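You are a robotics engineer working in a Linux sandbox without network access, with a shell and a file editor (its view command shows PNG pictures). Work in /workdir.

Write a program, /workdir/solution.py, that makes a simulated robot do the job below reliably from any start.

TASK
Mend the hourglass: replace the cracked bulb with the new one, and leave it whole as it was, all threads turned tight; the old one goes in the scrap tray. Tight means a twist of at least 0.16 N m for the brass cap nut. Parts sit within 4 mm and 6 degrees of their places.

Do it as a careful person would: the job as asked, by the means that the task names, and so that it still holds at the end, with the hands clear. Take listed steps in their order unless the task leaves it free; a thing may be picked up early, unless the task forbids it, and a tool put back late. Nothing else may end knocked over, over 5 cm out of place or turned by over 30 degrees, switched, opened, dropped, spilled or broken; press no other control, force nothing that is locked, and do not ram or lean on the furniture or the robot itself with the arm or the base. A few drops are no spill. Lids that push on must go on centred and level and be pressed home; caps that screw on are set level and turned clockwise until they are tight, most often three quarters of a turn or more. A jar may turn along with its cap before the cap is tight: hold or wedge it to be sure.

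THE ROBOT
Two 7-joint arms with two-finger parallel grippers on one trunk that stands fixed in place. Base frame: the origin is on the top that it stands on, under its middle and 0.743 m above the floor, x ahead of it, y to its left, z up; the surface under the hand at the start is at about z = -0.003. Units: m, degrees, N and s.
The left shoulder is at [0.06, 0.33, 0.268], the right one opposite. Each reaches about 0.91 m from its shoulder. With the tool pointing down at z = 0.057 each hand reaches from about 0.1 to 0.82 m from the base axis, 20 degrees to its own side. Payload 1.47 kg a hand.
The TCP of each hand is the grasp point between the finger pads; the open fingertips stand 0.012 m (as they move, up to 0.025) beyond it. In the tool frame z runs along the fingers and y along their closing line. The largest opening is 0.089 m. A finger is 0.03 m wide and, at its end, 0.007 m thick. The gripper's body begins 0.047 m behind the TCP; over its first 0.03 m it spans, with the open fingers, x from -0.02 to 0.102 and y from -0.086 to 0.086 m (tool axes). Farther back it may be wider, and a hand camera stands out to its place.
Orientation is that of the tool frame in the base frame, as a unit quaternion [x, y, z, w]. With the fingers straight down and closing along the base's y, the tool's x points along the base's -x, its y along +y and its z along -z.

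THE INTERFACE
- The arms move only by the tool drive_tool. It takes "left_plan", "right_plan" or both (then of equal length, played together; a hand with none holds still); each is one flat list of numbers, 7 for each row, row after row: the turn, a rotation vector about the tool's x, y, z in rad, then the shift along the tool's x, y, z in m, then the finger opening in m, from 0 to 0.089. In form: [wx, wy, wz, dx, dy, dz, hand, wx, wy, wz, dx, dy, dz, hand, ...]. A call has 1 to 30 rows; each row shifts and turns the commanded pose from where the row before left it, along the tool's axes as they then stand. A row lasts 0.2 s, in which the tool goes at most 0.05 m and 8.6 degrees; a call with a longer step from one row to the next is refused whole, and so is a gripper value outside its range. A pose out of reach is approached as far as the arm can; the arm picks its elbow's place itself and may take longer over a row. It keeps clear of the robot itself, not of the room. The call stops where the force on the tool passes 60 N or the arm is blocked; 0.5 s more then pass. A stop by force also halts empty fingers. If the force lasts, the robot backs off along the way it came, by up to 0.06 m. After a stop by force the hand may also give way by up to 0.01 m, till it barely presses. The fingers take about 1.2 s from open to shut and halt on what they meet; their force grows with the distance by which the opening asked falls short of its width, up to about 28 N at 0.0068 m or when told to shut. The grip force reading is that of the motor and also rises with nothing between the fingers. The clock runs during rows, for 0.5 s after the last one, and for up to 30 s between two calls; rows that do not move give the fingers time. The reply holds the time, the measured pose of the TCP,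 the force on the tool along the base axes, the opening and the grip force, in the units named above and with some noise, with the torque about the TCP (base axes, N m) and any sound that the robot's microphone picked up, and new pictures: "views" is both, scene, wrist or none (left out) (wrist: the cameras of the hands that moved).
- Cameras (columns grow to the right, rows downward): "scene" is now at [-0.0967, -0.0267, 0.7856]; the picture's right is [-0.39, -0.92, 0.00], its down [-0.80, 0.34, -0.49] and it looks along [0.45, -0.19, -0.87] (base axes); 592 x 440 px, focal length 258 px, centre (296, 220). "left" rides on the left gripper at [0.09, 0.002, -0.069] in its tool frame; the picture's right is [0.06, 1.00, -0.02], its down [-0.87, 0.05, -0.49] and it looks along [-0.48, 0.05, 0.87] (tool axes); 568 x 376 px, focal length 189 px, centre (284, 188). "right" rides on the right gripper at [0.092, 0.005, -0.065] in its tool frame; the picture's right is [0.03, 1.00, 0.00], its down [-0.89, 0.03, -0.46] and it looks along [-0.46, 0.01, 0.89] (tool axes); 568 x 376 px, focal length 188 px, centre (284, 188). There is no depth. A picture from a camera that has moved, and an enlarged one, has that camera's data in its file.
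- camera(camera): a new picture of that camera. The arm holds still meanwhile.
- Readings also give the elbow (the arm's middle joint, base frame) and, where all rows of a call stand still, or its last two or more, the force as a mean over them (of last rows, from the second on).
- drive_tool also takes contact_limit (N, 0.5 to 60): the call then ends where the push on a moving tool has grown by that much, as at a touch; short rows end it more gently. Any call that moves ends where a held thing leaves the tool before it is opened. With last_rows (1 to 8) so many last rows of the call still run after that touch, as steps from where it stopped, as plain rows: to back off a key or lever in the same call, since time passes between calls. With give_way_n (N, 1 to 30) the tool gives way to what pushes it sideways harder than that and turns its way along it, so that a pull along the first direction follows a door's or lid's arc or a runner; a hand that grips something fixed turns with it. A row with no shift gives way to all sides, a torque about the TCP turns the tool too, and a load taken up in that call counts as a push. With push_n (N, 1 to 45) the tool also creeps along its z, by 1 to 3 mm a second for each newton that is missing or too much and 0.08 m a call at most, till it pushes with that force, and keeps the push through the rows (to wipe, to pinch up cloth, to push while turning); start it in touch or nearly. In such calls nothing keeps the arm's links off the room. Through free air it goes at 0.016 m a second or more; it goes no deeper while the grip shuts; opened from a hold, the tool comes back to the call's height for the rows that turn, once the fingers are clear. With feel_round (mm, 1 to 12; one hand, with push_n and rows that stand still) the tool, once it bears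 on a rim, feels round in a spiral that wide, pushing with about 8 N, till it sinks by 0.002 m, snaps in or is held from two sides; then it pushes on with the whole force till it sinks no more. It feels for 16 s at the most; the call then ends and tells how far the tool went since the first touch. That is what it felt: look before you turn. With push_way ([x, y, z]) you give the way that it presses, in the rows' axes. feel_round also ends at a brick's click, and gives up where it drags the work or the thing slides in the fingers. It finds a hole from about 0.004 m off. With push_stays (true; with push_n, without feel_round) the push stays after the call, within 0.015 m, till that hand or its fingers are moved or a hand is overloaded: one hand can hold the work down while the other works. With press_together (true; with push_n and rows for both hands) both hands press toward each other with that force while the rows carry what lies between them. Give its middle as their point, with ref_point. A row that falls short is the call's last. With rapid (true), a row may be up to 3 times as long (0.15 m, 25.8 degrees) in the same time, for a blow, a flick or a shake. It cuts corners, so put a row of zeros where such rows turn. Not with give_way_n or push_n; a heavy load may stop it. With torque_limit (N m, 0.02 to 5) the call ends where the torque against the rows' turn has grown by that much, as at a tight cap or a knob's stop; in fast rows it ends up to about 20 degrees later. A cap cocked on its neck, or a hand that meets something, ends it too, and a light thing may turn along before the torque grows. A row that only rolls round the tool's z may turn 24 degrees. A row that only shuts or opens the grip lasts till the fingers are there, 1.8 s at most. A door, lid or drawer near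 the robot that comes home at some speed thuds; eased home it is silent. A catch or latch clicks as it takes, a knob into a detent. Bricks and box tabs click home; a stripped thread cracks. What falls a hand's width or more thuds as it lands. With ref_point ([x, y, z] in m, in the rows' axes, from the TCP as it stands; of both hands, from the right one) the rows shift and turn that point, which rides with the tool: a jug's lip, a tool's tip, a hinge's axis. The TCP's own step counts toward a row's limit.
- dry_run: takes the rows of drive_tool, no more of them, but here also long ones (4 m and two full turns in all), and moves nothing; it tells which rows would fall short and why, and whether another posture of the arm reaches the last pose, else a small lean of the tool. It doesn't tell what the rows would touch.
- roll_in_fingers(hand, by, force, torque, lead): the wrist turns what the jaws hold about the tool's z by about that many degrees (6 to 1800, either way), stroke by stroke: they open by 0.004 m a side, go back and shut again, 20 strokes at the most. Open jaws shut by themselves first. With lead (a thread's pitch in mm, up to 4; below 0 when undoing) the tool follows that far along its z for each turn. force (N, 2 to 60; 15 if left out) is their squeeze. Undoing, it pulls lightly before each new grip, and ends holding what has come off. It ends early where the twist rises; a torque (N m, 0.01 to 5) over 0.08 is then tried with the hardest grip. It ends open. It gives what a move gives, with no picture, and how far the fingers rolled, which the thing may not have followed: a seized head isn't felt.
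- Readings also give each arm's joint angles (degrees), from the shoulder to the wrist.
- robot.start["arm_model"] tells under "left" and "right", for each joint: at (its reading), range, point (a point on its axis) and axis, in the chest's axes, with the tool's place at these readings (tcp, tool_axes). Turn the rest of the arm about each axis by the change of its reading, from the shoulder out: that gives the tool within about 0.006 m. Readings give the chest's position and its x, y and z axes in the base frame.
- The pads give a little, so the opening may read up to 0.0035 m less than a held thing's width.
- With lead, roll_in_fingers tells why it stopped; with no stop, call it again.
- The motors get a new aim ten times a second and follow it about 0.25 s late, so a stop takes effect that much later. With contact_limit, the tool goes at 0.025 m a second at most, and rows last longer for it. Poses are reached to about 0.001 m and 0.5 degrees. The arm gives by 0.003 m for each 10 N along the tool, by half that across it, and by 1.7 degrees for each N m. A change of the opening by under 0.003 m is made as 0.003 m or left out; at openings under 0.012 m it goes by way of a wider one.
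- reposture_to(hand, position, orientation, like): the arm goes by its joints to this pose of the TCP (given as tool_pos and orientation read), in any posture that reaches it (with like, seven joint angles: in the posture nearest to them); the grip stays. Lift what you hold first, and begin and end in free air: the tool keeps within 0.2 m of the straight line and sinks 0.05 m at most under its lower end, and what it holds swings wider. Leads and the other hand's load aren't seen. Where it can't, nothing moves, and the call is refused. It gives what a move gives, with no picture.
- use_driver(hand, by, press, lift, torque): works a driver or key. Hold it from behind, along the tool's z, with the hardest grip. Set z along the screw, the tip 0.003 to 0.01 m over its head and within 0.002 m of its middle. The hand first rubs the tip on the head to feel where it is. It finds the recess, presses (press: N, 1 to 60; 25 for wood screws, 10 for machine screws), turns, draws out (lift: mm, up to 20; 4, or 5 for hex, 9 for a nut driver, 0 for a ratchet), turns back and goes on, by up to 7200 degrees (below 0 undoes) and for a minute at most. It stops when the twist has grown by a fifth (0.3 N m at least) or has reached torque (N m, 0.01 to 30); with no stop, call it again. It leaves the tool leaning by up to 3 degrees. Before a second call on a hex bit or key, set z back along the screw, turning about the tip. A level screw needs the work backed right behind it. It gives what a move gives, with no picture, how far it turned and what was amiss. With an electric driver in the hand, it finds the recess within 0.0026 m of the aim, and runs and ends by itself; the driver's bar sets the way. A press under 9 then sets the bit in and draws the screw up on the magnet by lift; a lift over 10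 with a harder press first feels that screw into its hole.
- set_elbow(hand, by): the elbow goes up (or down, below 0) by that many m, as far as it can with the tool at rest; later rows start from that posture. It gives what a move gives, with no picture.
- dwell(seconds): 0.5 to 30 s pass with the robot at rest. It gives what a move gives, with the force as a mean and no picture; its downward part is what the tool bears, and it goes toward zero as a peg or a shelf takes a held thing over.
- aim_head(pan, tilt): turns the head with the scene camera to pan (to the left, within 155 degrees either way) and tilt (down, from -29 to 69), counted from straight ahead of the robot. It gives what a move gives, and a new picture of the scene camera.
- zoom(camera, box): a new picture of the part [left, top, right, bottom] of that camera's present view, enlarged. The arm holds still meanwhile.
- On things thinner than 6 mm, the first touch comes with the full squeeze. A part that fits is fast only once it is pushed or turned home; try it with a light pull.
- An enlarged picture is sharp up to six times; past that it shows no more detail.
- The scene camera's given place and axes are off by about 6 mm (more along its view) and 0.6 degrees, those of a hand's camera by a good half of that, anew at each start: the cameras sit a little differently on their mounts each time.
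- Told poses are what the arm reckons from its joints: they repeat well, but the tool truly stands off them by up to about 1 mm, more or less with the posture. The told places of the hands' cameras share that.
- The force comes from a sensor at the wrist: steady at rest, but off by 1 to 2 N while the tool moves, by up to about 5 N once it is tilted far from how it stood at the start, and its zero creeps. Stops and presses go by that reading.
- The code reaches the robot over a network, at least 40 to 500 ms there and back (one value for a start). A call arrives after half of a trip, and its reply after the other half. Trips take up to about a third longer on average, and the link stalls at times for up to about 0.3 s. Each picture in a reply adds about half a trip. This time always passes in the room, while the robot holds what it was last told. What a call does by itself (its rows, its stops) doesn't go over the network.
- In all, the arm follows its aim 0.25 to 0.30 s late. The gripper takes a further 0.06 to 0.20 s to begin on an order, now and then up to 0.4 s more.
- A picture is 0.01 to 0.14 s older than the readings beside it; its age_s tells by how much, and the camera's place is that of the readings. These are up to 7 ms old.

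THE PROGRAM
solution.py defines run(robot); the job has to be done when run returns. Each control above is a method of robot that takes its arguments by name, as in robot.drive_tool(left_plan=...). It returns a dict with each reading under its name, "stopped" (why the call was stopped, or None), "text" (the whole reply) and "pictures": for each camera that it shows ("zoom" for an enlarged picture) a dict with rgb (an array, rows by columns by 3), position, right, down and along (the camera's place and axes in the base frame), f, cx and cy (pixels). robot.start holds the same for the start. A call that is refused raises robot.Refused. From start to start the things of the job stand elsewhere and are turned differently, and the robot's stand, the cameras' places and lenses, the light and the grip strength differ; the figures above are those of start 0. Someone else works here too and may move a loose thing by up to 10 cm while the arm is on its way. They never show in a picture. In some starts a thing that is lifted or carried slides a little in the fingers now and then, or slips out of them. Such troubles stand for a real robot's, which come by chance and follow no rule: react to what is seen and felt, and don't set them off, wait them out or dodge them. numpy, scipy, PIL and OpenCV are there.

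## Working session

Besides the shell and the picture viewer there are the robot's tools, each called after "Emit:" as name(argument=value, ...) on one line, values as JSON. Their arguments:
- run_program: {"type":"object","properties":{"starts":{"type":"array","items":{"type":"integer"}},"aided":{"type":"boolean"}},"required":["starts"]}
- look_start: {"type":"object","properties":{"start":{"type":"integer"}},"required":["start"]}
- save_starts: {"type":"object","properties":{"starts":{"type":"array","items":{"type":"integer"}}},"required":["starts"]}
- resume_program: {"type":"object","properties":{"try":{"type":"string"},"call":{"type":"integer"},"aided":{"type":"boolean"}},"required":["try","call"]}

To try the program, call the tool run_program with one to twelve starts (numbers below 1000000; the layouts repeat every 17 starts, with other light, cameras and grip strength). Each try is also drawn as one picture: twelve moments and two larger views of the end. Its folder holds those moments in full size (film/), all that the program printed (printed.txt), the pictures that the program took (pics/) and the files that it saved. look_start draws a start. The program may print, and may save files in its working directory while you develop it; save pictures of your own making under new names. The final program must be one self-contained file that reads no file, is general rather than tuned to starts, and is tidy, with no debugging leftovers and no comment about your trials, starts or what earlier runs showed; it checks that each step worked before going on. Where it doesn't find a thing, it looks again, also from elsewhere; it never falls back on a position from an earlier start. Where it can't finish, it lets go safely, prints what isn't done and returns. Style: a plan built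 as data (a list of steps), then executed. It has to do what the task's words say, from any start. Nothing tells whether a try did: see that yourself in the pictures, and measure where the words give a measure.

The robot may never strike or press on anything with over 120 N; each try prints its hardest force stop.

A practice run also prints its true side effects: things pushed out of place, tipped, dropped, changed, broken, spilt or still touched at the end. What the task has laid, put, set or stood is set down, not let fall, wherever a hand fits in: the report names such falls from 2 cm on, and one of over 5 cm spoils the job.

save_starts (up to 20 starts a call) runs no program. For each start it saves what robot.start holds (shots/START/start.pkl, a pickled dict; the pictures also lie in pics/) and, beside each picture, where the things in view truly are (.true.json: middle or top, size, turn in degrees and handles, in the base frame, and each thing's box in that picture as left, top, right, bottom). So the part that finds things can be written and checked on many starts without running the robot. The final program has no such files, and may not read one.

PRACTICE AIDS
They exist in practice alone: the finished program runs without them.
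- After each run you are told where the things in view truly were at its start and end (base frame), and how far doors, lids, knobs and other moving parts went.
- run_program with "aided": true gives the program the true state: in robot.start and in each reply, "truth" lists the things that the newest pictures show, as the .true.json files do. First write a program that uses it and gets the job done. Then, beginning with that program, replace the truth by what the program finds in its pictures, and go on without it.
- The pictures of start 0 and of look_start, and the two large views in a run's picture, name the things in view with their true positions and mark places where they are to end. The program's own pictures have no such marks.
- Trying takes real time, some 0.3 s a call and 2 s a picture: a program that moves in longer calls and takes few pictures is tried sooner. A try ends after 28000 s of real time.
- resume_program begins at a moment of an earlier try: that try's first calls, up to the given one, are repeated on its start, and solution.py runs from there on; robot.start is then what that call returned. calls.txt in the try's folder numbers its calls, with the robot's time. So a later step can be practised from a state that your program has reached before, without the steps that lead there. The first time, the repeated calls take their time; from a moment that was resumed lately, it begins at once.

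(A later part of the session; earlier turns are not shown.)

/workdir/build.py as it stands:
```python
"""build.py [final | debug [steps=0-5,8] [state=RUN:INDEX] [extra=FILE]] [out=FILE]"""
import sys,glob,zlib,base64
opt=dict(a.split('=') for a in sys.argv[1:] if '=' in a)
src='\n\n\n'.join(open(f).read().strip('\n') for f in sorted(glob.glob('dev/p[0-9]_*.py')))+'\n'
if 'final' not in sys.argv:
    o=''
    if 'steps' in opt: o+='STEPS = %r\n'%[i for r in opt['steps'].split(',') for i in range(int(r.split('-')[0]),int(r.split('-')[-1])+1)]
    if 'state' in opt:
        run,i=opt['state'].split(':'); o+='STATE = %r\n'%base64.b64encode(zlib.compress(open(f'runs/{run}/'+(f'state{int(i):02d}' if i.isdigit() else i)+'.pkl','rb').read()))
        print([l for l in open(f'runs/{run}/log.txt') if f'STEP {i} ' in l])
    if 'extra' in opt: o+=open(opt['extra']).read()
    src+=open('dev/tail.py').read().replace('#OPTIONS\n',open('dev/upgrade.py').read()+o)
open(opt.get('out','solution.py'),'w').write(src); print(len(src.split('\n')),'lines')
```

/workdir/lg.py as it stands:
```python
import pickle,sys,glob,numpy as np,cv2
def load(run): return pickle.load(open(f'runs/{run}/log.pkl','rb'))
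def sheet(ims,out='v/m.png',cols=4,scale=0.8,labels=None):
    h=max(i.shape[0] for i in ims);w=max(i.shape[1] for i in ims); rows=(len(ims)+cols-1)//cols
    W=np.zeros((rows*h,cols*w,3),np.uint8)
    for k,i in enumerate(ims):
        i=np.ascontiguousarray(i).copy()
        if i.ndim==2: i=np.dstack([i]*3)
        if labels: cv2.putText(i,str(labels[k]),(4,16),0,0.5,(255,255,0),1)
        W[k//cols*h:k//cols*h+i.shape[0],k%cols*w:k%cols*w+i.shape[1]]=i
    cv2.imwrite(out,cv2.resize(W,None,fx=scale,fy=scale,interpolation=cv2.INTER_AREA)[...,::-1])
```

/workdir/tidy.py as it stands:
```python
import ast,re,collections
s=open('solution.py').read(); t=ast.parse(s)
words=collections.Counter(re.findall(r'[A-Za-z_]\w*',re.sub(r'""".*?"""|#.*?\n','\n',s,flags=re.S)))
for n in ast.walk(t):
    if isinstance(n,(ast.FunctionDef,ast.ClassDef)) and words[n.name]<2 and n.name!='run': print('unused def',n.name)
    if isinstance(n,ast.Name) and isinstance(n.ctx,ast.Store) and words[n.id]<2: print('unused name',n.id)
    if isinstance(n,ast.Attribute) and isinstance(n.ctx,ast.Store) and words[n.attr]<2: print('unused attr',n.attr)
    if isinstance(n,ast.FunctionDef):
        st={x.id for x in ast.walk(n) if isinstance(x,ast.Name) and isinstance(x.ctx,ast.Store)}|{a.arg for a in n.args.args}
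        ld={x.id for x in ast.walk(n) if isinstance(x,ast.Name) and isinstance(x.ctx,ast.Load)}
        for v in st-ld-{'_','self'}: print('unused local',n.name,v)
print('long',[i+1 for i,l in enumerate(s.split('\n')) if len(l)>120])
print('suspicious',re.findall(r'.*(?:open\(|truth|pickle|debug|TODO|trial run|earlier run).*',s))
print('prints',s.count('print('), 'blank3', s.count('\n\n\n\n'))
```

```bash
cd /workdir && python build.py final out=lib.py && python build.py final && python tidy.py; (OMP_NUM_THREADS=1 python mock.py 17 18 19 20 22 23 24 25 > v/m1.txt 2>&1 &) ; (OMP_NUM_THREADS=1 python mock.py 26 27 28 29 30 31 32 33 > v/m2.txt 2>&1 &) ; for i in 1 2 3 4 5 6 7 8; do diff dev/old11/p${i}_*.py dev/p${i}_*.py; done
```

```text
2166 lines
2166 lines
unused def __str__
long []
suspicious []
prints 2 blank3 0
107a108,109
>         if pose.tilt > 150:
>             return placed(self.bulk * pose.scale, pose.point(self.height * UP), pose.yaw)
5c5
< ROW_SHIFT, ROW_TURN, ROW_ROLL, ROWS_IN_A_CALL = 0.04, 8.0, 23.9, 30
---
> ROW_SHIFT, ROW_TURN, ROW_ROLL, ROWS_IN_A_CALL = 0.037, 8.0, 23.9, 30
281c281,282
<         self.move([self.pose_for(*step) for step in (start, *zip(*self.course([start, *stops])))])
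---
>         first, *rest = (self.pose_for(*step) for way in ([start], [start, *stops]) for step in zip(*self.course(way)))
>         self.move(self.line(first) + rest)
39c39,40
<         return np.vstack([self.bodies(besides, exact), self.helper.body, *self.worker.barred,
---
>         idle_hand = [] if self.way_out else [ball(self.helper.tool.point([0.03, 0, -0.07]), 0.1)]
>         return np.vstack([self.bodies(besides, exact), self.helper.body, *idle_hand, *self.worker.barred,
25a26
>     places = places[apart(places, bench.worker.shoulder) < bench.worker.reach(0.0) + part.extent]
70c71
<     middles = middles[apart(middles, bench.worker.shoulder) < 0.75]
---
>     middles = middles[apart(middles, bench.worker.shoulder) < bench.worker.reach(0.0)]
99c100
<     """Whether a part is in its seat, or stands where the hand gets at it from straight above."""
---
>     """Whether a part is in its seat, or stands beside the stand where the hand gets at it from straight above."""
101c102,103
<     return part.mounted or not part.askew and bench.twist_room(part.grasp, [part]).max() > 4 * MM
---
>     standing = not part.askew and apart(part.middle, bench.stand.pose.origin) > STAND_RADIUS
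>     return part.mounted or standing and bench.twist_room(part.grasp, [part]).max() > 4 * MM
104c106
< def approaches(bench, part):
---
> def approaches(bench, part, obstacles):
107c109
<     obstacles, slope = bench.obstacles([part], exact=True), apart(axis, UP)
---
>     slope = apart(axis, UP)
125c127
< def rim_approaches(bench, plate):
---
> def rim_approaches(bench, plate, obstacles):
127c129
<     arm, obstacles = bench.worker, bench.obstacles([plate], exact=True)
---
>     arm = bench.worker
136c138
<         if can_lean(bench, goal.origin, twists[0], (0, bank)):
---
>         if abs(twists[0]) <= TWISTS[-1] and can_lean(bench, goal.origin, twists[0], (0, bank)):
153,160c155,171
< def clear_around(bench, part):
<     """Move the loose parts away that stand next to a part."""
<     for other in bench.parts:
<         if not (other in (part, bench.old_bulb) or other.mounted) and apart(other.pose.origin, part.grasp) < 0.13:
<             locate(bench, other)
<             if is_handy(bench, other):
<                 bench.pick(other)
<                 lay_aside(bench)
---
> def best_approach(bench, part, ways, *without):
>     """The best of the ways to a part, as it would be without certain things in the way."""
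>     bench.worker.opening = part.span + SLACK
>     obstacles = bench.obstacles([part, *without], exact=True)
>     return max(ways(bench, part, obstacles), key=lambda way: way[0], default=(-1, None, None))
> 
> 
> def clear_around(bench, part, ways):
>     """Move the loose parts away that hinder the hand at a part."""
>     near = [other for other in bench.parts if other not in (part, bench.old_bulb)
>             and not (other.mounted or other.lost) and apart(other.middle, part.grasp) < 0.15]
>     for other in sorted(near, key=lambda other: -best_approach(bench, part, ways, other)[0]):
>         if best_approach(bench, part, ways)[0] > min(best_approach(bench, part, ways, *near)[0] - 3 * MM, 0):
>             return
>         if is_handy(bench, other) and bench.confirm(other):
>             bench.pick(other)
>             lay_aside(bench)
166,168c177,179
<     arm.opening = part.span + SLACK
<     ways = rim_approaches(bench, part) if overturned else approaches(bench, part)
<     merit, high, goal = max(ways, key=lambda way: way[0], default=(-1, None, None))
---
>     ways = rim_approaches if overturned else approaches
>     clear_around(bench, part, ways)
>     merit, high, goal = best_approach(bench, part, ways)
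170d180
<         clear_around(bench, part)
195c205
<     return abs(twist) <= TWISTS[-1]
---
>     return True
215c225
<     if room < clearance or not can_lean(bench, low.origin, twist, slant):
---
>     if room < clearance or abs(twist) > TWISTS[-1] or any(slant) and not can_lean(bench, low.origin, twist, slant):
245,247c255,257
<     places = bench.free_places(part.extent + 0.01, part.grip + fingertip(0.0))[:200:8]
<     ways = product((((lean, bank), CLEARANCE), ((0.0, bank / 2), -np.inf)), places, twists)
<     if not any(lay_down(bench, place, twist, *manner) for manner, place, twist in ways):
---
>     places = bench.free_places(part.extent + 0.01, part.grip + fingertip(0.0))[::5]
>     manners = ((lean, bank), CLEARANCE), ((lean, bank), 3 * MM), ((0.0, bank / 2), -np.inf)
>     if not any(lay_down(bench, place, twist, *manner) for manner, place, twist in product(manners, places, twists)):
66a67
>     helper.play(helper.fingers(0.0))
347d347
<     helper.play(helper.fingers(0.0))
517c517
< ATTEMPTS = 6
---
> ATTEMPTS = 8
```

```bash
cd /workdir && cat dev/p5_arm.py
```

```text
# ---------------------------------------------------------------- arms
# A hand that points down is placed by its TCP and its twist: the heading of its camera's side,
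# counted from the line that runs from the shoulder through the TCP.

ROW_SHIFT, ROW_TURN, ROW_ROLL, ROWS_IN_A_CALL = 0.037, 8.0, 23.9, 30
CARE = 2.5                             # how many times slower the hand goes across with a load
HEAVY = 7.0                            # in N: more than any part weighs, less than the stand
SLACK = 0.013                          # how much wider than a thing the fingers open
TWISTS = np.arange(-152.0, 153.0, 8.0)
CLEARANCE = 0.015
CEILING, LEANING_HEIGHT = 0.43, 0.27
HAND_LENGTH = 0.247                    # from the wrist to the TCP
FOLDED = 0.18                          # with the wrist nearer than this to the shoulder, the arm jams
LOOKOUT = np.array([0.0, -31.0, 0.0, 113.0, 0.0, 98.0, 0.0])


class Link:
    """The robot, with its latest readings."""

    def __init__(self, robot):
        self.robot = robot
        self.readings = dict(robot.start)

    def call(self, control, **arguments):
        plain = {name: np.asarray(value).tolist() for name, value in arguments.items()}
        try:
            reply = getattr(self.robot, control)(**plain)
        except self.robot.Refused as refusal:
            raise Trouble(f'the robot refused {control} ({refusal})') from refusal
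        self.readings.update(reply)
        return reply

    def scene_view(self):
        return View(self.call('aim_head', pan=0, tilt=62)['pictures']['scene'])


class Chain:
    """The joints and links of an arm."""

    def __init__(self, model, chest):
        self.rest = np.array(model['at'])
        self.low, self.high = np.transpose(model['range']) + [[8], [-8]]
        self.pivots = np.array(model['point']) + chest
        self.spindles = np.array(model['axis']) / np.linalg.norm(model['axis'], axis=1, keepdims=True)
        self.tool = Pose(np.array(model['tcp']) + chest, turned(turn_of(np.transpose(model['tool_axes']))))

    def forward(self, joints):
        """The tool's pose, and a point on each joint's axis and its direction."""
        link, pivots, spindles = Pose(np.zeros(3), np.eye(3)), [], []
        turns = turned(self.spindles * (joints - self.rest)[:, None])
        for pivot, spindle, turn in zip(self.pivots, self.spindles, turns):
            pivots.append(link.point(pivot))
            spindles.append(link.axes @ spindle)
            link = link.carrying(Pose(pivot - turn @ pivot, turn))
        return link.carrying(self.tool), np.array(pivots), np.array(spindles)

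    def solve(self, goal, joints):
        """Joint angles near the given ones that bring the tool to a pose, or None."""
        for _ in range(60):
            tool, pivots, spindles = self.forward(joints)
            miss = np.concatenate([goal.origin - tool.origin, 0.2 * np.radians(turn_of(goal.axes @ tool.axes.T))])
            if np.linalg.norm(miss) < MM:
                return joints
            slopes = np.hstack([np.cross(spindles, tool.origin - pivots), 0.2 * spindles])
            move = np.degrees(slopes @ np.linalg.solve(slopes.T @ slopes + 1e-3 * np.eye(6), miss))
            joints = np.clip(joints + move * min(1, 20 / np.abs(move).max()), self.low, self.high)
        return None

    def body(self, joints):
        """The room that the arm takes up, from its foot to its fingers."""
        tool, (_, shoulder, upper, elbow, wrist, _, flange), spindles = self.forward(joints)
        bulge = shoulder + 0.06 * spindles[1]
        hand = [((0, 0, 0), 0.022), ((0, 0, -0.06), 0.04), ((0.08, 0, -0.08), 0.035), ((0, 0, -0.13), 0.05)]
        return np.vstack([drum(0.068, shoulder[2] + 0.05, -0.02, shoulder), drum(0.1, 0.02, -0.02, shoulder),
                          *(ball(point, 0.055) for point in np.linspace(bulge, upper, 4)), ball(elbow, 0.09),
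                          *(ball(point, 0.07) for point in np.linspace(elbow, wrist, 5)[1:]), ball(flange, 0.05),
                          *(ball(tool.point(point), radius) for point, radius in hand)])


class Arm:
    def __init__(self, link, side):
        self.link, self.side = link, side
        self.chain = Chain(link.readings['arm_model'][side], link.readings['chest position'])
        self.shoulder = self.chain.pivots[1]
        self.aim = self.tool           # the commanded pose, from which the next rows start
        self.opening = 0.088
        self.mount_error = np.zeros(6)
        self.first_view = self.view()
        self.rest = LOOKOUT            # its posture while the other arm works
        self.barred = []               # places that its camera did not get to
        self.load = None               # the thing in the fingers
        self.held = None               # its pose in the tool's frame

    # ---- where it is

    def reading(self, name):
        return np.array(self.link.readings[f'{self.side}_{name}'], float)

    @property
    def position(self):
        return self.reading('tool_pos')

    @property
    def tool(self):
        return Pose(self.position, Rotation.from_quat(self.reading('orientation')).as_matrix())

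    @property
    def twist(self):
        return self.twist_for(self.position, self.tool.yaw)

    @property
    def body(self):
        return self.chain.body(self.reading('joint angles'))

    def azimuth(self, point):
        return heading(point - self.shoulder)

    def twist_for(self, point, yaw):
        return wrap(yaw - self.azimuth(point))

    def pose_for(self, point, twist, *slant):
        return Pose(point, downward(self.azimuth(point) + twist, *slant))

    def natural_joints(self, point, twist):
        """Rough joint angles for a place and twist, with the elbow over the line to the hand."""
        sign = self.chain.spindles[0, 2]
        return np.array([sign * self.azimuth(point), 0, 0, 120, 0, 60, -sign * twist])

    def reach(self, height):
        """How far from the shoulder the TCP gets at this height, pointing down."""
        return 0.076 + np.sqrt(0.63 ** 2 - (height + HAND_LENGTH - self.shoulder[2]) ** 2)

    def reaches(self, pose):
        wrist = pose.point(-HAND_LENGTH * UP)
        return FOLDED < apart(wrist, self.shoulder) < self.reach(wrist[2] - HAND_LENGTH)

    def hand_bulk(self, *slant):
        """The room that the hand and its load take up, counted from the TCP."""
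        half = (self.load.width if self.load else self.opening) / 2
        pairs = [(0.009, half + 0.005, 0.008, 0.02, -0.025), (-0.009, half + 0.005, 0.008, 0.02, -0.025),
                 (0, half + 0.014, 0.022, 0.05, 0.012), (0, 0.035, 0.032, 0.11, 0.047)]
        bulk = np.vstack([*(drum(*size, (x, side * y)) for x, y, *size in pairs for side in (-1, 1)),
                          *(drum(0.046, z + 0.04, z) for z in np.arange(0.06, 0.29, 0.04)),
                          drum(0.036, 0.115, 0.047, (0.078, 0))])
        centres = np.column_stack([bulk[:, :2], bulk[:, 3:].mean(1)])
        bulk += (centres @ downward(0) @ downward(0, *slant).T - centres)[:, [0, 1, 2, 2, 2]] * [1, 1, 0, 1, 1]
        if self.load:
            return np.vstack([bulk, self.load.body(Pose(np.zeros(3), downward(0, *slant)).carrying(self.held))])
        return bulk

    def room(self, points, twists, obstacles, *slant):
        """The gap between the hand and the obstacles at these places and twists."""
        return gap(placed(self.hand_bulk(*slant), points, self.azimuth(points) + twists), obstacles)

    # ---- seeing

    def view(self, points=None, margin=0.0):
        """A picture from the hand's camera, enlarged around the points if there are any."""
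        if points is None:
            picture = self.link.call('camera', camera=self.side)['pictures'][self.side]
        else:
            camera = self.first_view
            camera.correct(self.mount_error)
            points = camera.tool.point((points - self.position) @ self.tool.axes)
            size = np.array(camera.clear.shape[::-1])
            pixels = np.clip(camera.project(points), 0, size)
            span = np.ptp(pixels, axis=0) + 2.4 * margin / camera.pixel_size(points.mean(0))
            half = size / 2 * np.clip((span / size).max(), 1 / 6, 1)
            middle = np.clip((pixels.min(0) + pixels.max(0)) / 2, half, size - half)
            box = np.round([*middle - half, *middle + half]).astype(int)
            picture = self.link.call('zoom', camera=self.side, box=box)['pictures']['zoom']
        return View(picture, self.tool, float(self.reading('width')), self.mount_error)

    # ---- moving

    def row(self, turn=(0, 0, 0), shift=(0, 0, 0)):
        return np.round([*np.radians(turn), *shift, self.opening], 7)

    def rows_through(self, poses):
        steps = [pose.seen_from(before) for before, pose in zip([self.aim, *poses], poses)]
        return [self.row(turn_of(step.axes), step.origin) for step in steps]

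    def play(self, rows, **options):
        """Run the rows; gives why the robot stopped short, or None."""
        for first in range(0, len(rows), ROWS_IN_A_CALL):
            part = rows[first:first + ROWS_IN_A_CALL]
            stopped = self.link.call('drive_tool', **{f'{self.side}_plan': np.ravel(part)}, **options)['stopped']
            for row in part:
                self.aim = self.tool if stopped else self.aim.carrying(Pose(row[3:6], turned(np.degrees(row[:3]))))
            self.track_load('left the tool' in (stopped or ''))
            if stopped:
                return stopped
        return None

    def move(self, poses):
        """Go through the poses, in free air."""
        for _ in range(2):
            stopped = self.play(self.rows_through(poses))
            miss = poses[-1].seen_from(self.tool)
            distance, angle = np.linalg.norm(miss.origin), np.linalg.norm(turn_of(miss.axes))
            if distance > 2 * MM or angle > 0.8:
                self.aim = self.tool
            if stopped or distance > 0.03 or angle > 10:
                break
            if distance < 6 * MM:
                return
            poses = self.line(poses[-1])
        self.bar(poses[-1])
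        raise FellShort(f'the {self.side} arm fell short ({stopped or "out of reach"})')

    def bar(self, pose):
        """Note a pose that did not work out, so that the next try has the camera on another side."""
        self.barred.append(ball(pose.point([0.1, 0, -0.08]), 0.01))

    def line(self, goal, step=ROW_SHIFT):
        """Poses on the straight way to a pose."""
        way = goal.seen_from(self.aim)
        turn = turn_of(way.axes)
        count = int(max(np.linalg.norm(way.origin) / step, np.linalg.norm(turn) / ROW_TURN)) + 1
        return [self.aim.carrying(Pose(share * way.origin, turned(share * turn)))
                for share in np.arange(1, count + 1) / count]

    def rise(self, height):
        if self.position[2] < height - 5 * MM:
            self.follow([(at_height(self.position, height), self.twist)])

    def backed_off(self, height):
        """The aim, moved to a height: along the fingers where they slant a little, else plumb."""
        way = self.aim.axes[:, 2] if 150 < self.aim.tilt < 172 else UP
        return Pose(self.aim.origin + (height - self.aim.origin[2]) * way / way[2], self.aim.axes)

    def unlean(self):
        """Lift a leaning hand clear, and point its fingers down again."""
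        if self.aim.tilt < 176:
            height, axes = max(LEANING_HEIGHT, self.position[2]), downward(heading(self.aim.axes[:, 1]) + 90)
            with suppress(FellShort):
                self.move(self.line(self.backed_off(height), ROW_SHIFT / 2))
            self.move(self.line(Pose(at_height(self.aim.origin, height), axes), ROW_SHIFT / 2))

    def settle(self, goal):
        """Take out what is left between the tool and a pose close by."""
        for _ in range(3):
            if np.linalg.norm((goal.origin - self.position) * [1, 1, 0.6]) > 0.7 * MM:
                self.aim = Pose(0.3 * self.aim.origin + 0.7 * self.position, self.aim.axes)
                self.move(self.line(goal))

    def creep(self, height, limit, step):
        """Go up or down to a height, or till something is met; tells whether it was."""
        for attempt in range(5):
            start = self.position
            if not self.play(self.rows_through(self.line(self.backed_off(height), step)), contact_limit=limit):
                return False
            if attempt and abs(self.position[2] - start[2]) < 1.5 * MM:
                break
        return True

    def roll(self, by, rise=0.0, rate=ROW_ROLL):
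        """Rows that raise the twist by an angle while the tool rises."""
        count = max(int(np.ceil(abs(by) / rate)), 1)
        return [self.row((0, 0, -by / count), (0, 0, -rise / count))] * count

    def course(self, stops):
        """Places and twists, one for each row, that swing about the shoulder through the stops."""
        polar = [(self.azimuth(point), apart(point, self.shoulder), point[2], twist) for point, twist in stops]
        steps = polar[:1]
        for start, end in zip(np.array(polar), np.array(polar[1:])):
            swing, out, rise, twist = end - start
            across = np.hypot(np.radians(swing) * max(start[1], end[1]), out)
            length = np.hypot(across * (CARE if self.load else 1), rise)
            count = int(np.ceil(max(length / ROW_SHIFT, abs(swing) / ROW_TURN, abs(twist) / 360)))
            rest = swing + twist - np.clip(swing + twist, -ROW_TURN * count, ROW_TURN * count)
            arrived = end - [0, 0, 0, rest]
            steps += [*np.linspace(start, arrived, count + 1)[1:],
                      *np.linspace(arrived, end, int(np.ceil(abs(rest) / ROW_ROLL)) + 1)[1:]]
        azimuths, radii, heights, twists = np.transpose(steps[1:] or steps)
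        radii = np.minimum(radii, self.reach(heights))
        return at_height(self.shoulder, 0) + radii[:, None] * toward(azimuths) + heights[:, None] * UP, twists

    def follow(self, stops):
        start = self.aim.origin, self.twist_for(self.aim.origin, self.aim.yaw)
        first, *rest = (self.pose_for(*step) for way in ([start], [start, *stops]) for step in zip(*self.course(way)))
        self.move(self.line(first) + rest)

    def travel(self, goal, twist, obstacles):
        """Rise as far as needed to clear the obstacles, go across and come down to the goal."""
        start, first = self.aim.origin, self.twist_for(self.aim.origin, self.aim.yaw)
        ends = np.array([at_height(start, CEILING), at_height(goal, CEILING)])
        needed = min(CLEARANCE, self.room(ends, np.array([first, twist]), obstacles).min() - MM)
        lowest = max(min(start[2], CEILING), goal[2])
        middle = (start + goal) / 2
        turning_places = [None, start, goal, middle, middle + [0.1, 0, 0], self.shoulder + [0.38, 0, 0]]
        routes = product(np.arange(lowest, max(lowest, CEILING) + 0.01, 0.012), turning_places)

        def length(route):
            return 2 * route[0] + apart(start if route[1] is None else route[1], ends).sum()

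        best, best_room = None, 0.0
        for height, via in sorted(routes, key=lambda route: round(length(route), 4)):
            detour = [] if via is None else [(via, first), (via, twist)]
            across = [(at_height(point, height), roll) for point, roll in [(start, first), *detour, (goal, twist)]]
            room = self.room(*self.course(across), obstacles).min()
            if room > best_room:
                best, best_room = across, room
            if best and best_room >= needed:
                break
        if not best:
            raise Trouble('there is no clear way for the hand')
        self.follow([*best, (goal, twist)])

    def reposture(self, joints):
        tool = self.chain.forward(joints)[0]
        stopped = self.link.call('reposture_to', hand=self.side, position=tool.origin, like=joints,
                                 orientation=Rotation.from_matrix(tool.axes).as_quat())['stopped']
        self.aim = self.tool
        if stopped:
            raise FellShort(f'the {self.side} arm fell short ({stopped})')

    def straighten(self, obstacles):
        """Where the elbow has wandered off to one side, bring it back over the line to the hand."""
        for share in (1, 0.5, 1):
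            joints = self.reading('joint angles')
            if abs(joints[2]) < (55 if self.load else 30):
                return
            with suppress(FellShort):
                self.rise(0.25 - self.hand_bulk()[:, 3].min())
            upright = self.natural_joints(self.position, self.twist)
            joints = self.chain.solve(self.aim, joints + share * (upright - joints))
            if joints is not None and self.room_on_way(joints, obstacles) > CLEARANCE:
                with suppress(Trouble):
                    self.reposture(joints)

    def room_on_way(self, joints, obstacles):
        """The gap between the arm and the obstacles on its way to these joint angles."""
        way = np.linspace(self.reading('joint angles'), joints, 9)[1:]
        return gap(np.array([self.chain.body(step)[3:] for step in way]), obstacles).min()

    def can_follow(self, poses):
        reply = self.link.call('dry_run', **{f'{self.side}_plan': np.ravel(self.rows_through(poses))})
        return 'fall short' not in reply['text']

    # ---- holding

    def fingers(self, opening):
        """Rows that bring the fingers to an opening."""
        self.opening = opening
        return [self.row()] * 2

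    def pinches(self, thing):
        return abs(self.reading('width') - thing.span) < 2.5 * MM + 0.04 * thing.width

    def close_on(self, thing):
        self.play(self.fingers(0.0))
        if not self.pinches(thing):
            thing.lost = not thing.mounted
            raise Trouble(f'the fingers missed the {thing.name}')

    def carry(self, thing):
        self.load, self.held, thing.mounted = thing, thing.pose.seen_from(self.tool), False
        self.held.origin[1] -= np.clip(self.held.point(thing.grip * UP)[1], -SLACK / 2, SLACK / 2)

    def lift(self, thing, by):
        """Take up the thing in the fingers, unless it is stuck or something heavy hangs on it."""
        start = self.position[2]
        self.carry(thing)
        if self.creep(start + by, HEAVY, 3 * MM) or self.reading('force')[2] < -HEAVY:
            self.creep(start, 2 * HEAVY, 2 * MM)
            self.let_go()
            raise Trouble(f'the {thing.name} does not come up')

    def track_load(self, slipping=False):
        thing = self.load
        if thing:
            thing.pose = self.tool.carrying(self.held)
            if self.reading('width') < (0.7 if slipping else 0.3) * thing.width:
                self.load, thing.lost = None, True
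                raise Trouble(f'the {thing.name} slipped out of the fingers')

    def let_go(self):
        self.load = None
        if self.opening == 0.0:
            self.play(self.fingers(min(float(self.reading('width')) + SLACK, 0.088)))
```

```bash
cd /workdir && cat dev/p6_bench.py
```

```text
# ---------------------------------------------------------------- finding and handling things

NUT_NAMES = 'first cap nut', 'second cap nut', 'third cap nut'
LOOK_HEIGHT = 0.075
STAND_ROOM = 0.16                      # kept free around the stand, which creeps while its nuts are turned


class Bench:
    """The two arms and what is known of the table."""

    def __init__(self, robot):
        self.link = Link(robot)
        self.worker, self.helper = Arm(self.link, 'left'), Arm(self.link, 'right')
        self.stand, self.tray, self.plate, self.collar = make_stand(), make_tray(), make_plate(), make_collar()
        self.old_bulb, self.new_bulb = make_bulb('cracked bulb', True), make_bulb('new bulb', False)
        self.nuts = [make_nut(name, post) for name, post in zip(NUT_NAMES, POSTS)]
        self.parts = [*self.nuts, self.plate, self.collar, self.old_bulb, self.new_bulb]
        self.on_table = [make_leaflet(), self.tray, self.stand, self.new_bulb, make_cork_rest(), make_plant()]
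        self.things = {thing.name: thing for thing in self.on_table + self.parts}
        self.table = -3 * MM
        self.fixtures = MAST
        self.overview = []             # views of the whole table
        self.home = None               # where the stand was found
        self.way_out = []              # the helper's way back from the stand

    # ---- room

    @property
    def hourglass(self):
        return [self.stand, *(part for part in self.parts if part.mounted)]

    def bodies(self, besides=(), exact=False):
        known = [thing for thing in self.things.values() if thing.pose and not thing.lost]
        return np.vstack([self.fixtures, *(thing.body(thing.pose, exact) for thing in known
                                           if thing not in (*besides, self.worker.load))])

    def obstacles(self, besides=(), exact=False):
        """What the working hand has to keep clear of."""
        idle_hand = [] if self.way_out else [ball(self.helper.tool.point([0.03, 0, -0.07]), 0.1)]
        return np.vstack([self.bodies(besides, exact), self.helper.body, *idle_hand, *self.worker.barred,
                          drum(0.085, 0.6, at=self.worker.shoulder)])

    def bare(self, points):
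        return np.any([view.shows(WOOD, points)[0] for view in self.overview], axis=0)

    def twist_room(self, point, besides=()):
        """For each of the TWISTS, the room that the working hand has at a point."""
        return self.worker.room(point, TWISTS, self.obstacles(besides))

    def free_twists(self, point, besides=(), clearance=CLEARANCE):
        room = self.twist_room(point, besides)
        return TWISTS[room >= min(clearance, room.max() - 3 * MM)]

    def best_twist(self, room, liking=0.0):
        return TWISTS[np.argmax(np.minimum(room, 0.04) - 5e-5 * np.abs(TWISTS - liking))]

    def go(self, point, twist):
        if not self.worker.load:
            self.straighten()
        self.worker.travel(point, twist, self.obstacles())

    def straighten(self):
        self.worker.straighten(self.bodies())

    def look_from(self, point, twist, *subject):
        """A picture from a place, or from as near to it as the hand gets."""
        arm = self.worker
        with suppress(Trouble):
            self.go(point + max(FOLDED + 0.02 - apart(point, arm.shoulder), 0) * toward(arm.azimuth(point)), twist)
        return arm.view(*subject)

    def place_stand(self, pose):
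        """Note where the stand is, with all that is mounted in it, and what it looks like now."""
        self.stand.pose = pose
        for part in self.hourglass[1:]:
            part.pose = pose.shifted(part.seat + part.rise * UP)
        if self.plate.mounted:
            bare_post = np.vstack([STUD, copies(HOLE, self.plate.seat)])
            self.stand.outline = np.vstack([BASE, copies(RIM, self.plate.seat)])
            self.stand.detail = np.vstack([copies(self.plate.outline, self.plate.seat), *(
                copies(NUT, nut.seat + nut.rise * UP) if nut.mounted else copies(bare_post, post)
                for nut, post in zip(self.nuts, POSTS))])
        else:
            self.stand.outline = BASE
            self.stand.detail = np.vstack([BASE, copies(np.vstack([STUD, LEDGE, PILLAR]), POSTS)])

    def note(self, thing, pose):
        if thing is self.stand:
            self.place_stand(pose)
        else:
            thing.pose = pose

    # ---- finding

    def spot(self, thing, views, places, strictness=1.0):
        """Pick a thing out in wide views, at one of the places; tells whether it was there."""
        taken = np.vstack([self.bodies(self.hourglass if thing is self.stand else [thing, self.old_bulb]),
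                           self.worker.body[:1], self.helper.body[:1]])
        places = places[gap(placed(drum(0.012, 0.01), places, 0), taken) > 0]
        guess = (thing.pose or Pose(np.zeros(3), np.eye(3))).upright(self.table)
        sizes = np.array(thing.sizes) / guess.scale
        pose, score = search(views, thing.outline, guess, places, thing.step, thing.turns, sizes, thing.colours)
        found = score > strictness * thing.sure
        if found:
            self.note(thing, pose)
        return found

    def views_from(self, point, count, points, margin):
        """Pictures of the points from a place above them, with the hand's camera on as many sides."""
        arm = self.worker
        places = point + np.arange(0, max(0.3 - point[2], MM), 0.02)[:, None] * UP
        rooms = np.array([np.median(self.twist_room(place)) for place in places])
        point = places[np.argmax(rooms >= min(CLEARANCE, rooms.max() - 3 * MM))]
        free = self.free_twists(point)
        cameras = point + 0.09 * toward(arm.azimuth(point) + free) + 0.07 * UP
        sights = np.linspace(at_height(point, points[:, 2].max()), cameras, 20)[4:]
        hidden = gap(placed(drum(0.01, 0.0), sights, 0), self.bodies()).min(0) < 0
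        choices = [[np.abs(wrap(free - first - 360 * k / count)).argmin() for k in range(count)] for first in free]
        choice = min(choices, key=lambda i: np.linalg.norm(toward(free[i]).sum(0)) + hidden[i].sum()
                     + 0.001 * abs(free[i[0]] - arm.twist) + 0.002 * np.abs(free[i]).max())
        twists = sorted(free[choice], reverse=bool(arm.twist > free[choice].mean()))
        return [self.look_from(point, twist, points, margin) for twist in twists]

    def lookouts(self, middle):
        """Two places and twists, far apart, from which the hand's camera looks at a point from aside."""
        arm = self.worker
        offsets, sides = np.array(list(product((0.05, 0.11, 0.17, 0.25), range(0, 360, 15)))).T
        points = middle + offsets[:, None] * toward(sides)
        twists = np.clip(arm.twist_for(points, sides), TWISTS[0], TWISTS[-1])
        radii = apart(points, arm.shoulder)
        wants = [0.24 - radii, radii - arm.reach(middle[2]) + 0.03, 0.07 - arm.room(points, twists, self.obstacles()),
                 (0.25 - apart(points, self.helper.shoulder)) / 3]
        effort = np.abs(offsets - 0.11) + 1e-4 * np.abs(twists) + 10 * np.maximum(wants, 0).sum(0)
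        pairs = effort + effort[:, None] + 0.001 * np.maximum(120 - np.abs(wrap(sides - sides[:, None])), 0)
        chosen = sorted(np.unravel_index(pairs.argmin(), pairs.shape), key=lambda i: abs(twists[i] - arm.twist))
        return [(points[i], twists[i]) for i in chosen]

    def wide_views(self, middle):
        """Two pictures of the table around a point, from high above."""
        self.worker.rise(0.25)
        self.worker.opening = 0.088
        return [self.look_from(*lookout) for lookout in self.lookouts(at_height(middle, self.table + 0.3))]

    def seek(self, thing, reach):
        """Look for a thing that stands on the table within reach of where it was."""
        middle = at_height(thing.pose.origin, self.table)
        return self.spot(thing, self.wide_views(middle), around(middle, reach, thing.step))

    def match(self, thing, views, margin, any_turn=False):
        """Fit a thing that lies within a margin of its noted pose; gives the pose and the match."""
        pose, keyed = thing.pose, thing in (self.stand, self.plate)
        lopsided = thing is self.stand and len({nut.mounted for nut in self.nuts}) > 1
        sweep = (180 if lopsided else 60) if any_turn else 28
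        pose, _ = search(views, thing.detail, pose, around(pose.origin, margin, 2 * MM), 2 * MM,
                         range(-sweep, sweep + 1, 4) if keyed else (0,))
        pose, _ = search(views, thing.detail, pose, around(pose.origin, 3 * MM, MM), MM,
                         range(-3, 4) if keyed else (0,))
        return fit(views, thing.detail, pose, z=2 * MM * (len(views) > 1), yaw=2.0 * keyed)

    def measure(self, thing, margin=0.012, any_turn=False):
        """The exact pose of a thing from two close views, or None where it isn't about as noted."""
        self.place_stand(self.stand.pose)
        self.worker.opening = max(self.worker.opening, 0.05)
        views = self.views_from(at_height(thing.top, self.skyline(thing) + LOOK_HEIGHT), 2,
                                thing.pose.point(thing.detail[:, POINT]), margin)
        pose, score = self.match(thing, views, margin, any_turn)
        return pose if score > 0.33 else None

    def glance(self, thing, margin):
        """The pose of a thing as the hand's camera sees it from where it is, or None."""
        pose, score = self.match(thing, [self.worker.view(thing.pose.point(thing.detail[:, POINT]), margin)], margin)
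        return pose if score > 0.25 else None

    def slide(self):
        """Note how the load has slid down and turned in the fingers; gives how far down."""
        arm, thing = self.worker, self.worker.load
        shifts = np.arange(max(thing.grip - thing.height, -0.024), 4 * MM, MM)[:, None] * UP
        noted, keyed = thing.pose, thing is self.plate
        view = arm.view(np.vstack(noted.point(thing.detail[:, POINT]) + shifts[[0, -1], None]), 5 * MM)
        pose, _ = search([view], thing.detail, noted, noted.origin + shifts, MM, range(-16, 17) if keyed else (0,))
        pose, score = fit([view], thing.detail, pose, xy=0.6 * MM, z=2 * MM, tilt=1.5, yaw=2.0 * keyed)
        if score < 0.3:
            return 0.0
        slide, turn = noted.origin[2] - pose.origin[2], wrap(noted.yaw - pose.yaw)
        arm.held = Pose(arm.held.origin + slide * UP, turned(turn * UP) @ arm.held.axes, noted.scale)
        arm.track_load()
        return slide

    def confirm(self, thing, any_turn=False):
        """Tell whether a thing stands about where it is noted, and note its exact pose."""
        pose = self.measure(thing, 0.02 if thing is self.stand else 0.012, any_turn)
        if pose:
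            self.note(thing, pose.upright(thing.pose.origin[2]))
        return pose is not None

    def find_stand(self):
        stand = self.stand
        if not (self.confirm(stand)
                or any(self.seek(stand, reach) and self.confirm(stand, True) for reach in (0.13, 0.13, 0.35))):
            raise Trouble('the stand is nowhere to be seen')

    # ---- handling

    def skyline(self, thing, origin=None):
        """The height over which the fingertips are clear of a thing and of a frame around it."""
        framed = apart(thing.pose.origin if origin is None else origin, self.stand.pose.origin) < STAND_RADIUS
        return max(other.top[2] for other in [thing, *(self.hourglass if framed else ())])

    def frame_twist(self):
        """A twist at which the open fingers fit between the pillars."""
        arm, point = self.worker, self.stand.pose.point(0.14 * UP)
        twists = arm.twist_for(point, self.stand.pose.yaw + np.array([60, 180, 300]))
        twists = twists[np.abs(twists) <= TWISTS[-1]]
        room = arm.room(point, twists, self.obstacles(self.hourglass))
        return twists[np.argmax(np.minimum(room, 0.04) - 5e-5 * np.abs(twists))]

    def reach_for(self, thing, twist):
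        """Bring the open fingers down around a thing."""
        arm = self.worker
        goal = arm.pose_for(thing.grasp, twist)
        self.go(at_height(goal.origin, self.skyline(thing) + 0.032), twist)
        arm.settle(Pose(at_height(goal.origin, arm.position[2]), goal.axes))
        whole = self.stand if thing.mounted and self.plate.mounted else thing
        seen = self.glance(whole, 6 * MM)
        if not seen or apart(seen.origin, whole.pose.origin) > 4 * MM:
            raise Trouble(f'the {thing.name} is no longer where it was seen')
        if arm.creep(goal.origin[2], 3, 4 * MM) and arm.position[2] > goal.origin[2] + 1.5 * MM:
            if not thing.mounted:
                arm.bar(goal)
            raise Trouble(f'something is in the way of the fingers at the {thing.name}')
        arm.settle(goal)

    def pick(self, thing, twist=None):
        """Take a thing whose pose is known, and lift it clear of its place."""
        arm = self.worker
        framed = self.skyline(thing) > thing.top[2]
        arm.opening = thing.span + SLACK
        if twist is None:
            besides = self.hourglass if thing.mounted else [thing]
            twist = self.frame_twist() if framed else self.best_twist(self.twist_room(thing.grasp, besides))
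        self.reach_for(thing, twist)
        arm.close_on(thing)
        if thing is self.plate:
            view = arm.view(thing.pose.point(thing.detail[:, POINT]), 5 * MM)
            places = around(thing.pose.origin, 2 * MM, MM)
            pose, _ = search([view], thing.detail, thing.pose, places, MM, range(-16, 17))
            thing.pose = Pose(thing.pose.origin, fit([view], thing.detail, pose, yaw=2.0)[0].axes, pose.scale)
        arm.lift(thing, 0.021)

    def lower(self, origin, twist, above, push=2.5):
        """Carry the load over a place and let it down till it bears; gives how far over the place."""
        arm = self.worker
        axes = arm.pose_for(origin, twist).axes
        goal = Pose(origin - axes @ arm.held.origin, axes)
        if apart(arm.position, goal.origin) < 8 * MM:
            arm.rise(goal.origin[2] + above)
        self.go(goal.origin + above * UP, arm.twist_for(goal.origin, goal.yaw))
        near = Pose(goal.origin + min(above, 0.035) * UP, axes)
        if above <= 0.035 or not arm.creep(near.origin[2], 3, 5 * MM):
            arm.settle(near)
            arm.creep(goal.origin[2] - 0.012, push, 1.5 * MM)
        over = arm.position[2] - goal.origin[2]
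        return over - self.slide() if over > 2 * MM else over

    def leave(self, thing):
        """Open the fingers and draw them up clear of a thing."""
        self.worker.let_go()
        self.worker.rise(self.skyline(thing) + 0.04)

    def set_down(self, origin, besides=()):
        arm, thing = self.worker, self.worker.load
        twist = self.best_twist(self.twist_room(origin + arm.held.origin[2] * UP, besides))
        if not -7 * MM < self.lower(origin, twist, 0.02) < (0.025 if thing.lost else 0.011):
            self.fixtures, thing.lost = np.vstack([self.fixtures, drum(0.02, 0.02, at=origin)]), True
            raise Trouble(f'the {thing.name} finds no level footing')
        arm.let_go()
        thing.pose = thing.pose.upright(origin[2])
        self.leave(thing)

    def free_places(self, radius, height):
        """Places on bare table with room for a thing and for the hand at a height over it, best first."""
        arm, obstacles = self.worker, self.obstacles()
        places = grid(*WORK_AREA, 0.015, self.table)
        places = places[np.abs(apart(places, arm.shoulder) - 0.43) < 0.16]
        places = places[self.bare(places[:, None] + ring(radius + 0.02, 0.0, 12)).mean(1) > 0.8]
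        if not len(places):
            raise Trouble('there is no bare table in reach')
        room = np.array([arm.room(places + height * UP, twist, obstacles) for twist in TWISTS[::4]])
        wants = [max(0.06 - radius, 0.03) - gap(placed(drum(radius, height), places, 0), obstacles),
                 np.maximum(CLEARANCE - room, 0).mean(0) / 2, 0.02 - room.max(0),
                 STAND_ROOM - apart(places, self.stand.pose.origin),
                 (0.22 - apart(places, MAST[0])) / 2, 0.25 - apart(places, self.helper.shoulder)]
        return places[np.argsort(apart(places, self.stand.pose.origin) + 20 * np.maximum(wants, 0).sum(0))]

    def touch(self, point):
        """The height at which the shut fingers meet a surface that is near a point."""
        arm = self.worker
        arm.play(arm.fingers(0.0))
        self.go(point + 0.045 * UP, self.best_twist(self.twist_room(point + 0.045 * UP), arm.twist))
        if not arm.creep(point[2] + 0.006, 2, 2 * MM):
            raise Trouble('the fingers meet nothing where a surface was seen')
        height = arm.position[2] - fingertip(0.0)
        arm.rise(point[2] + 0.05)
        return height
```

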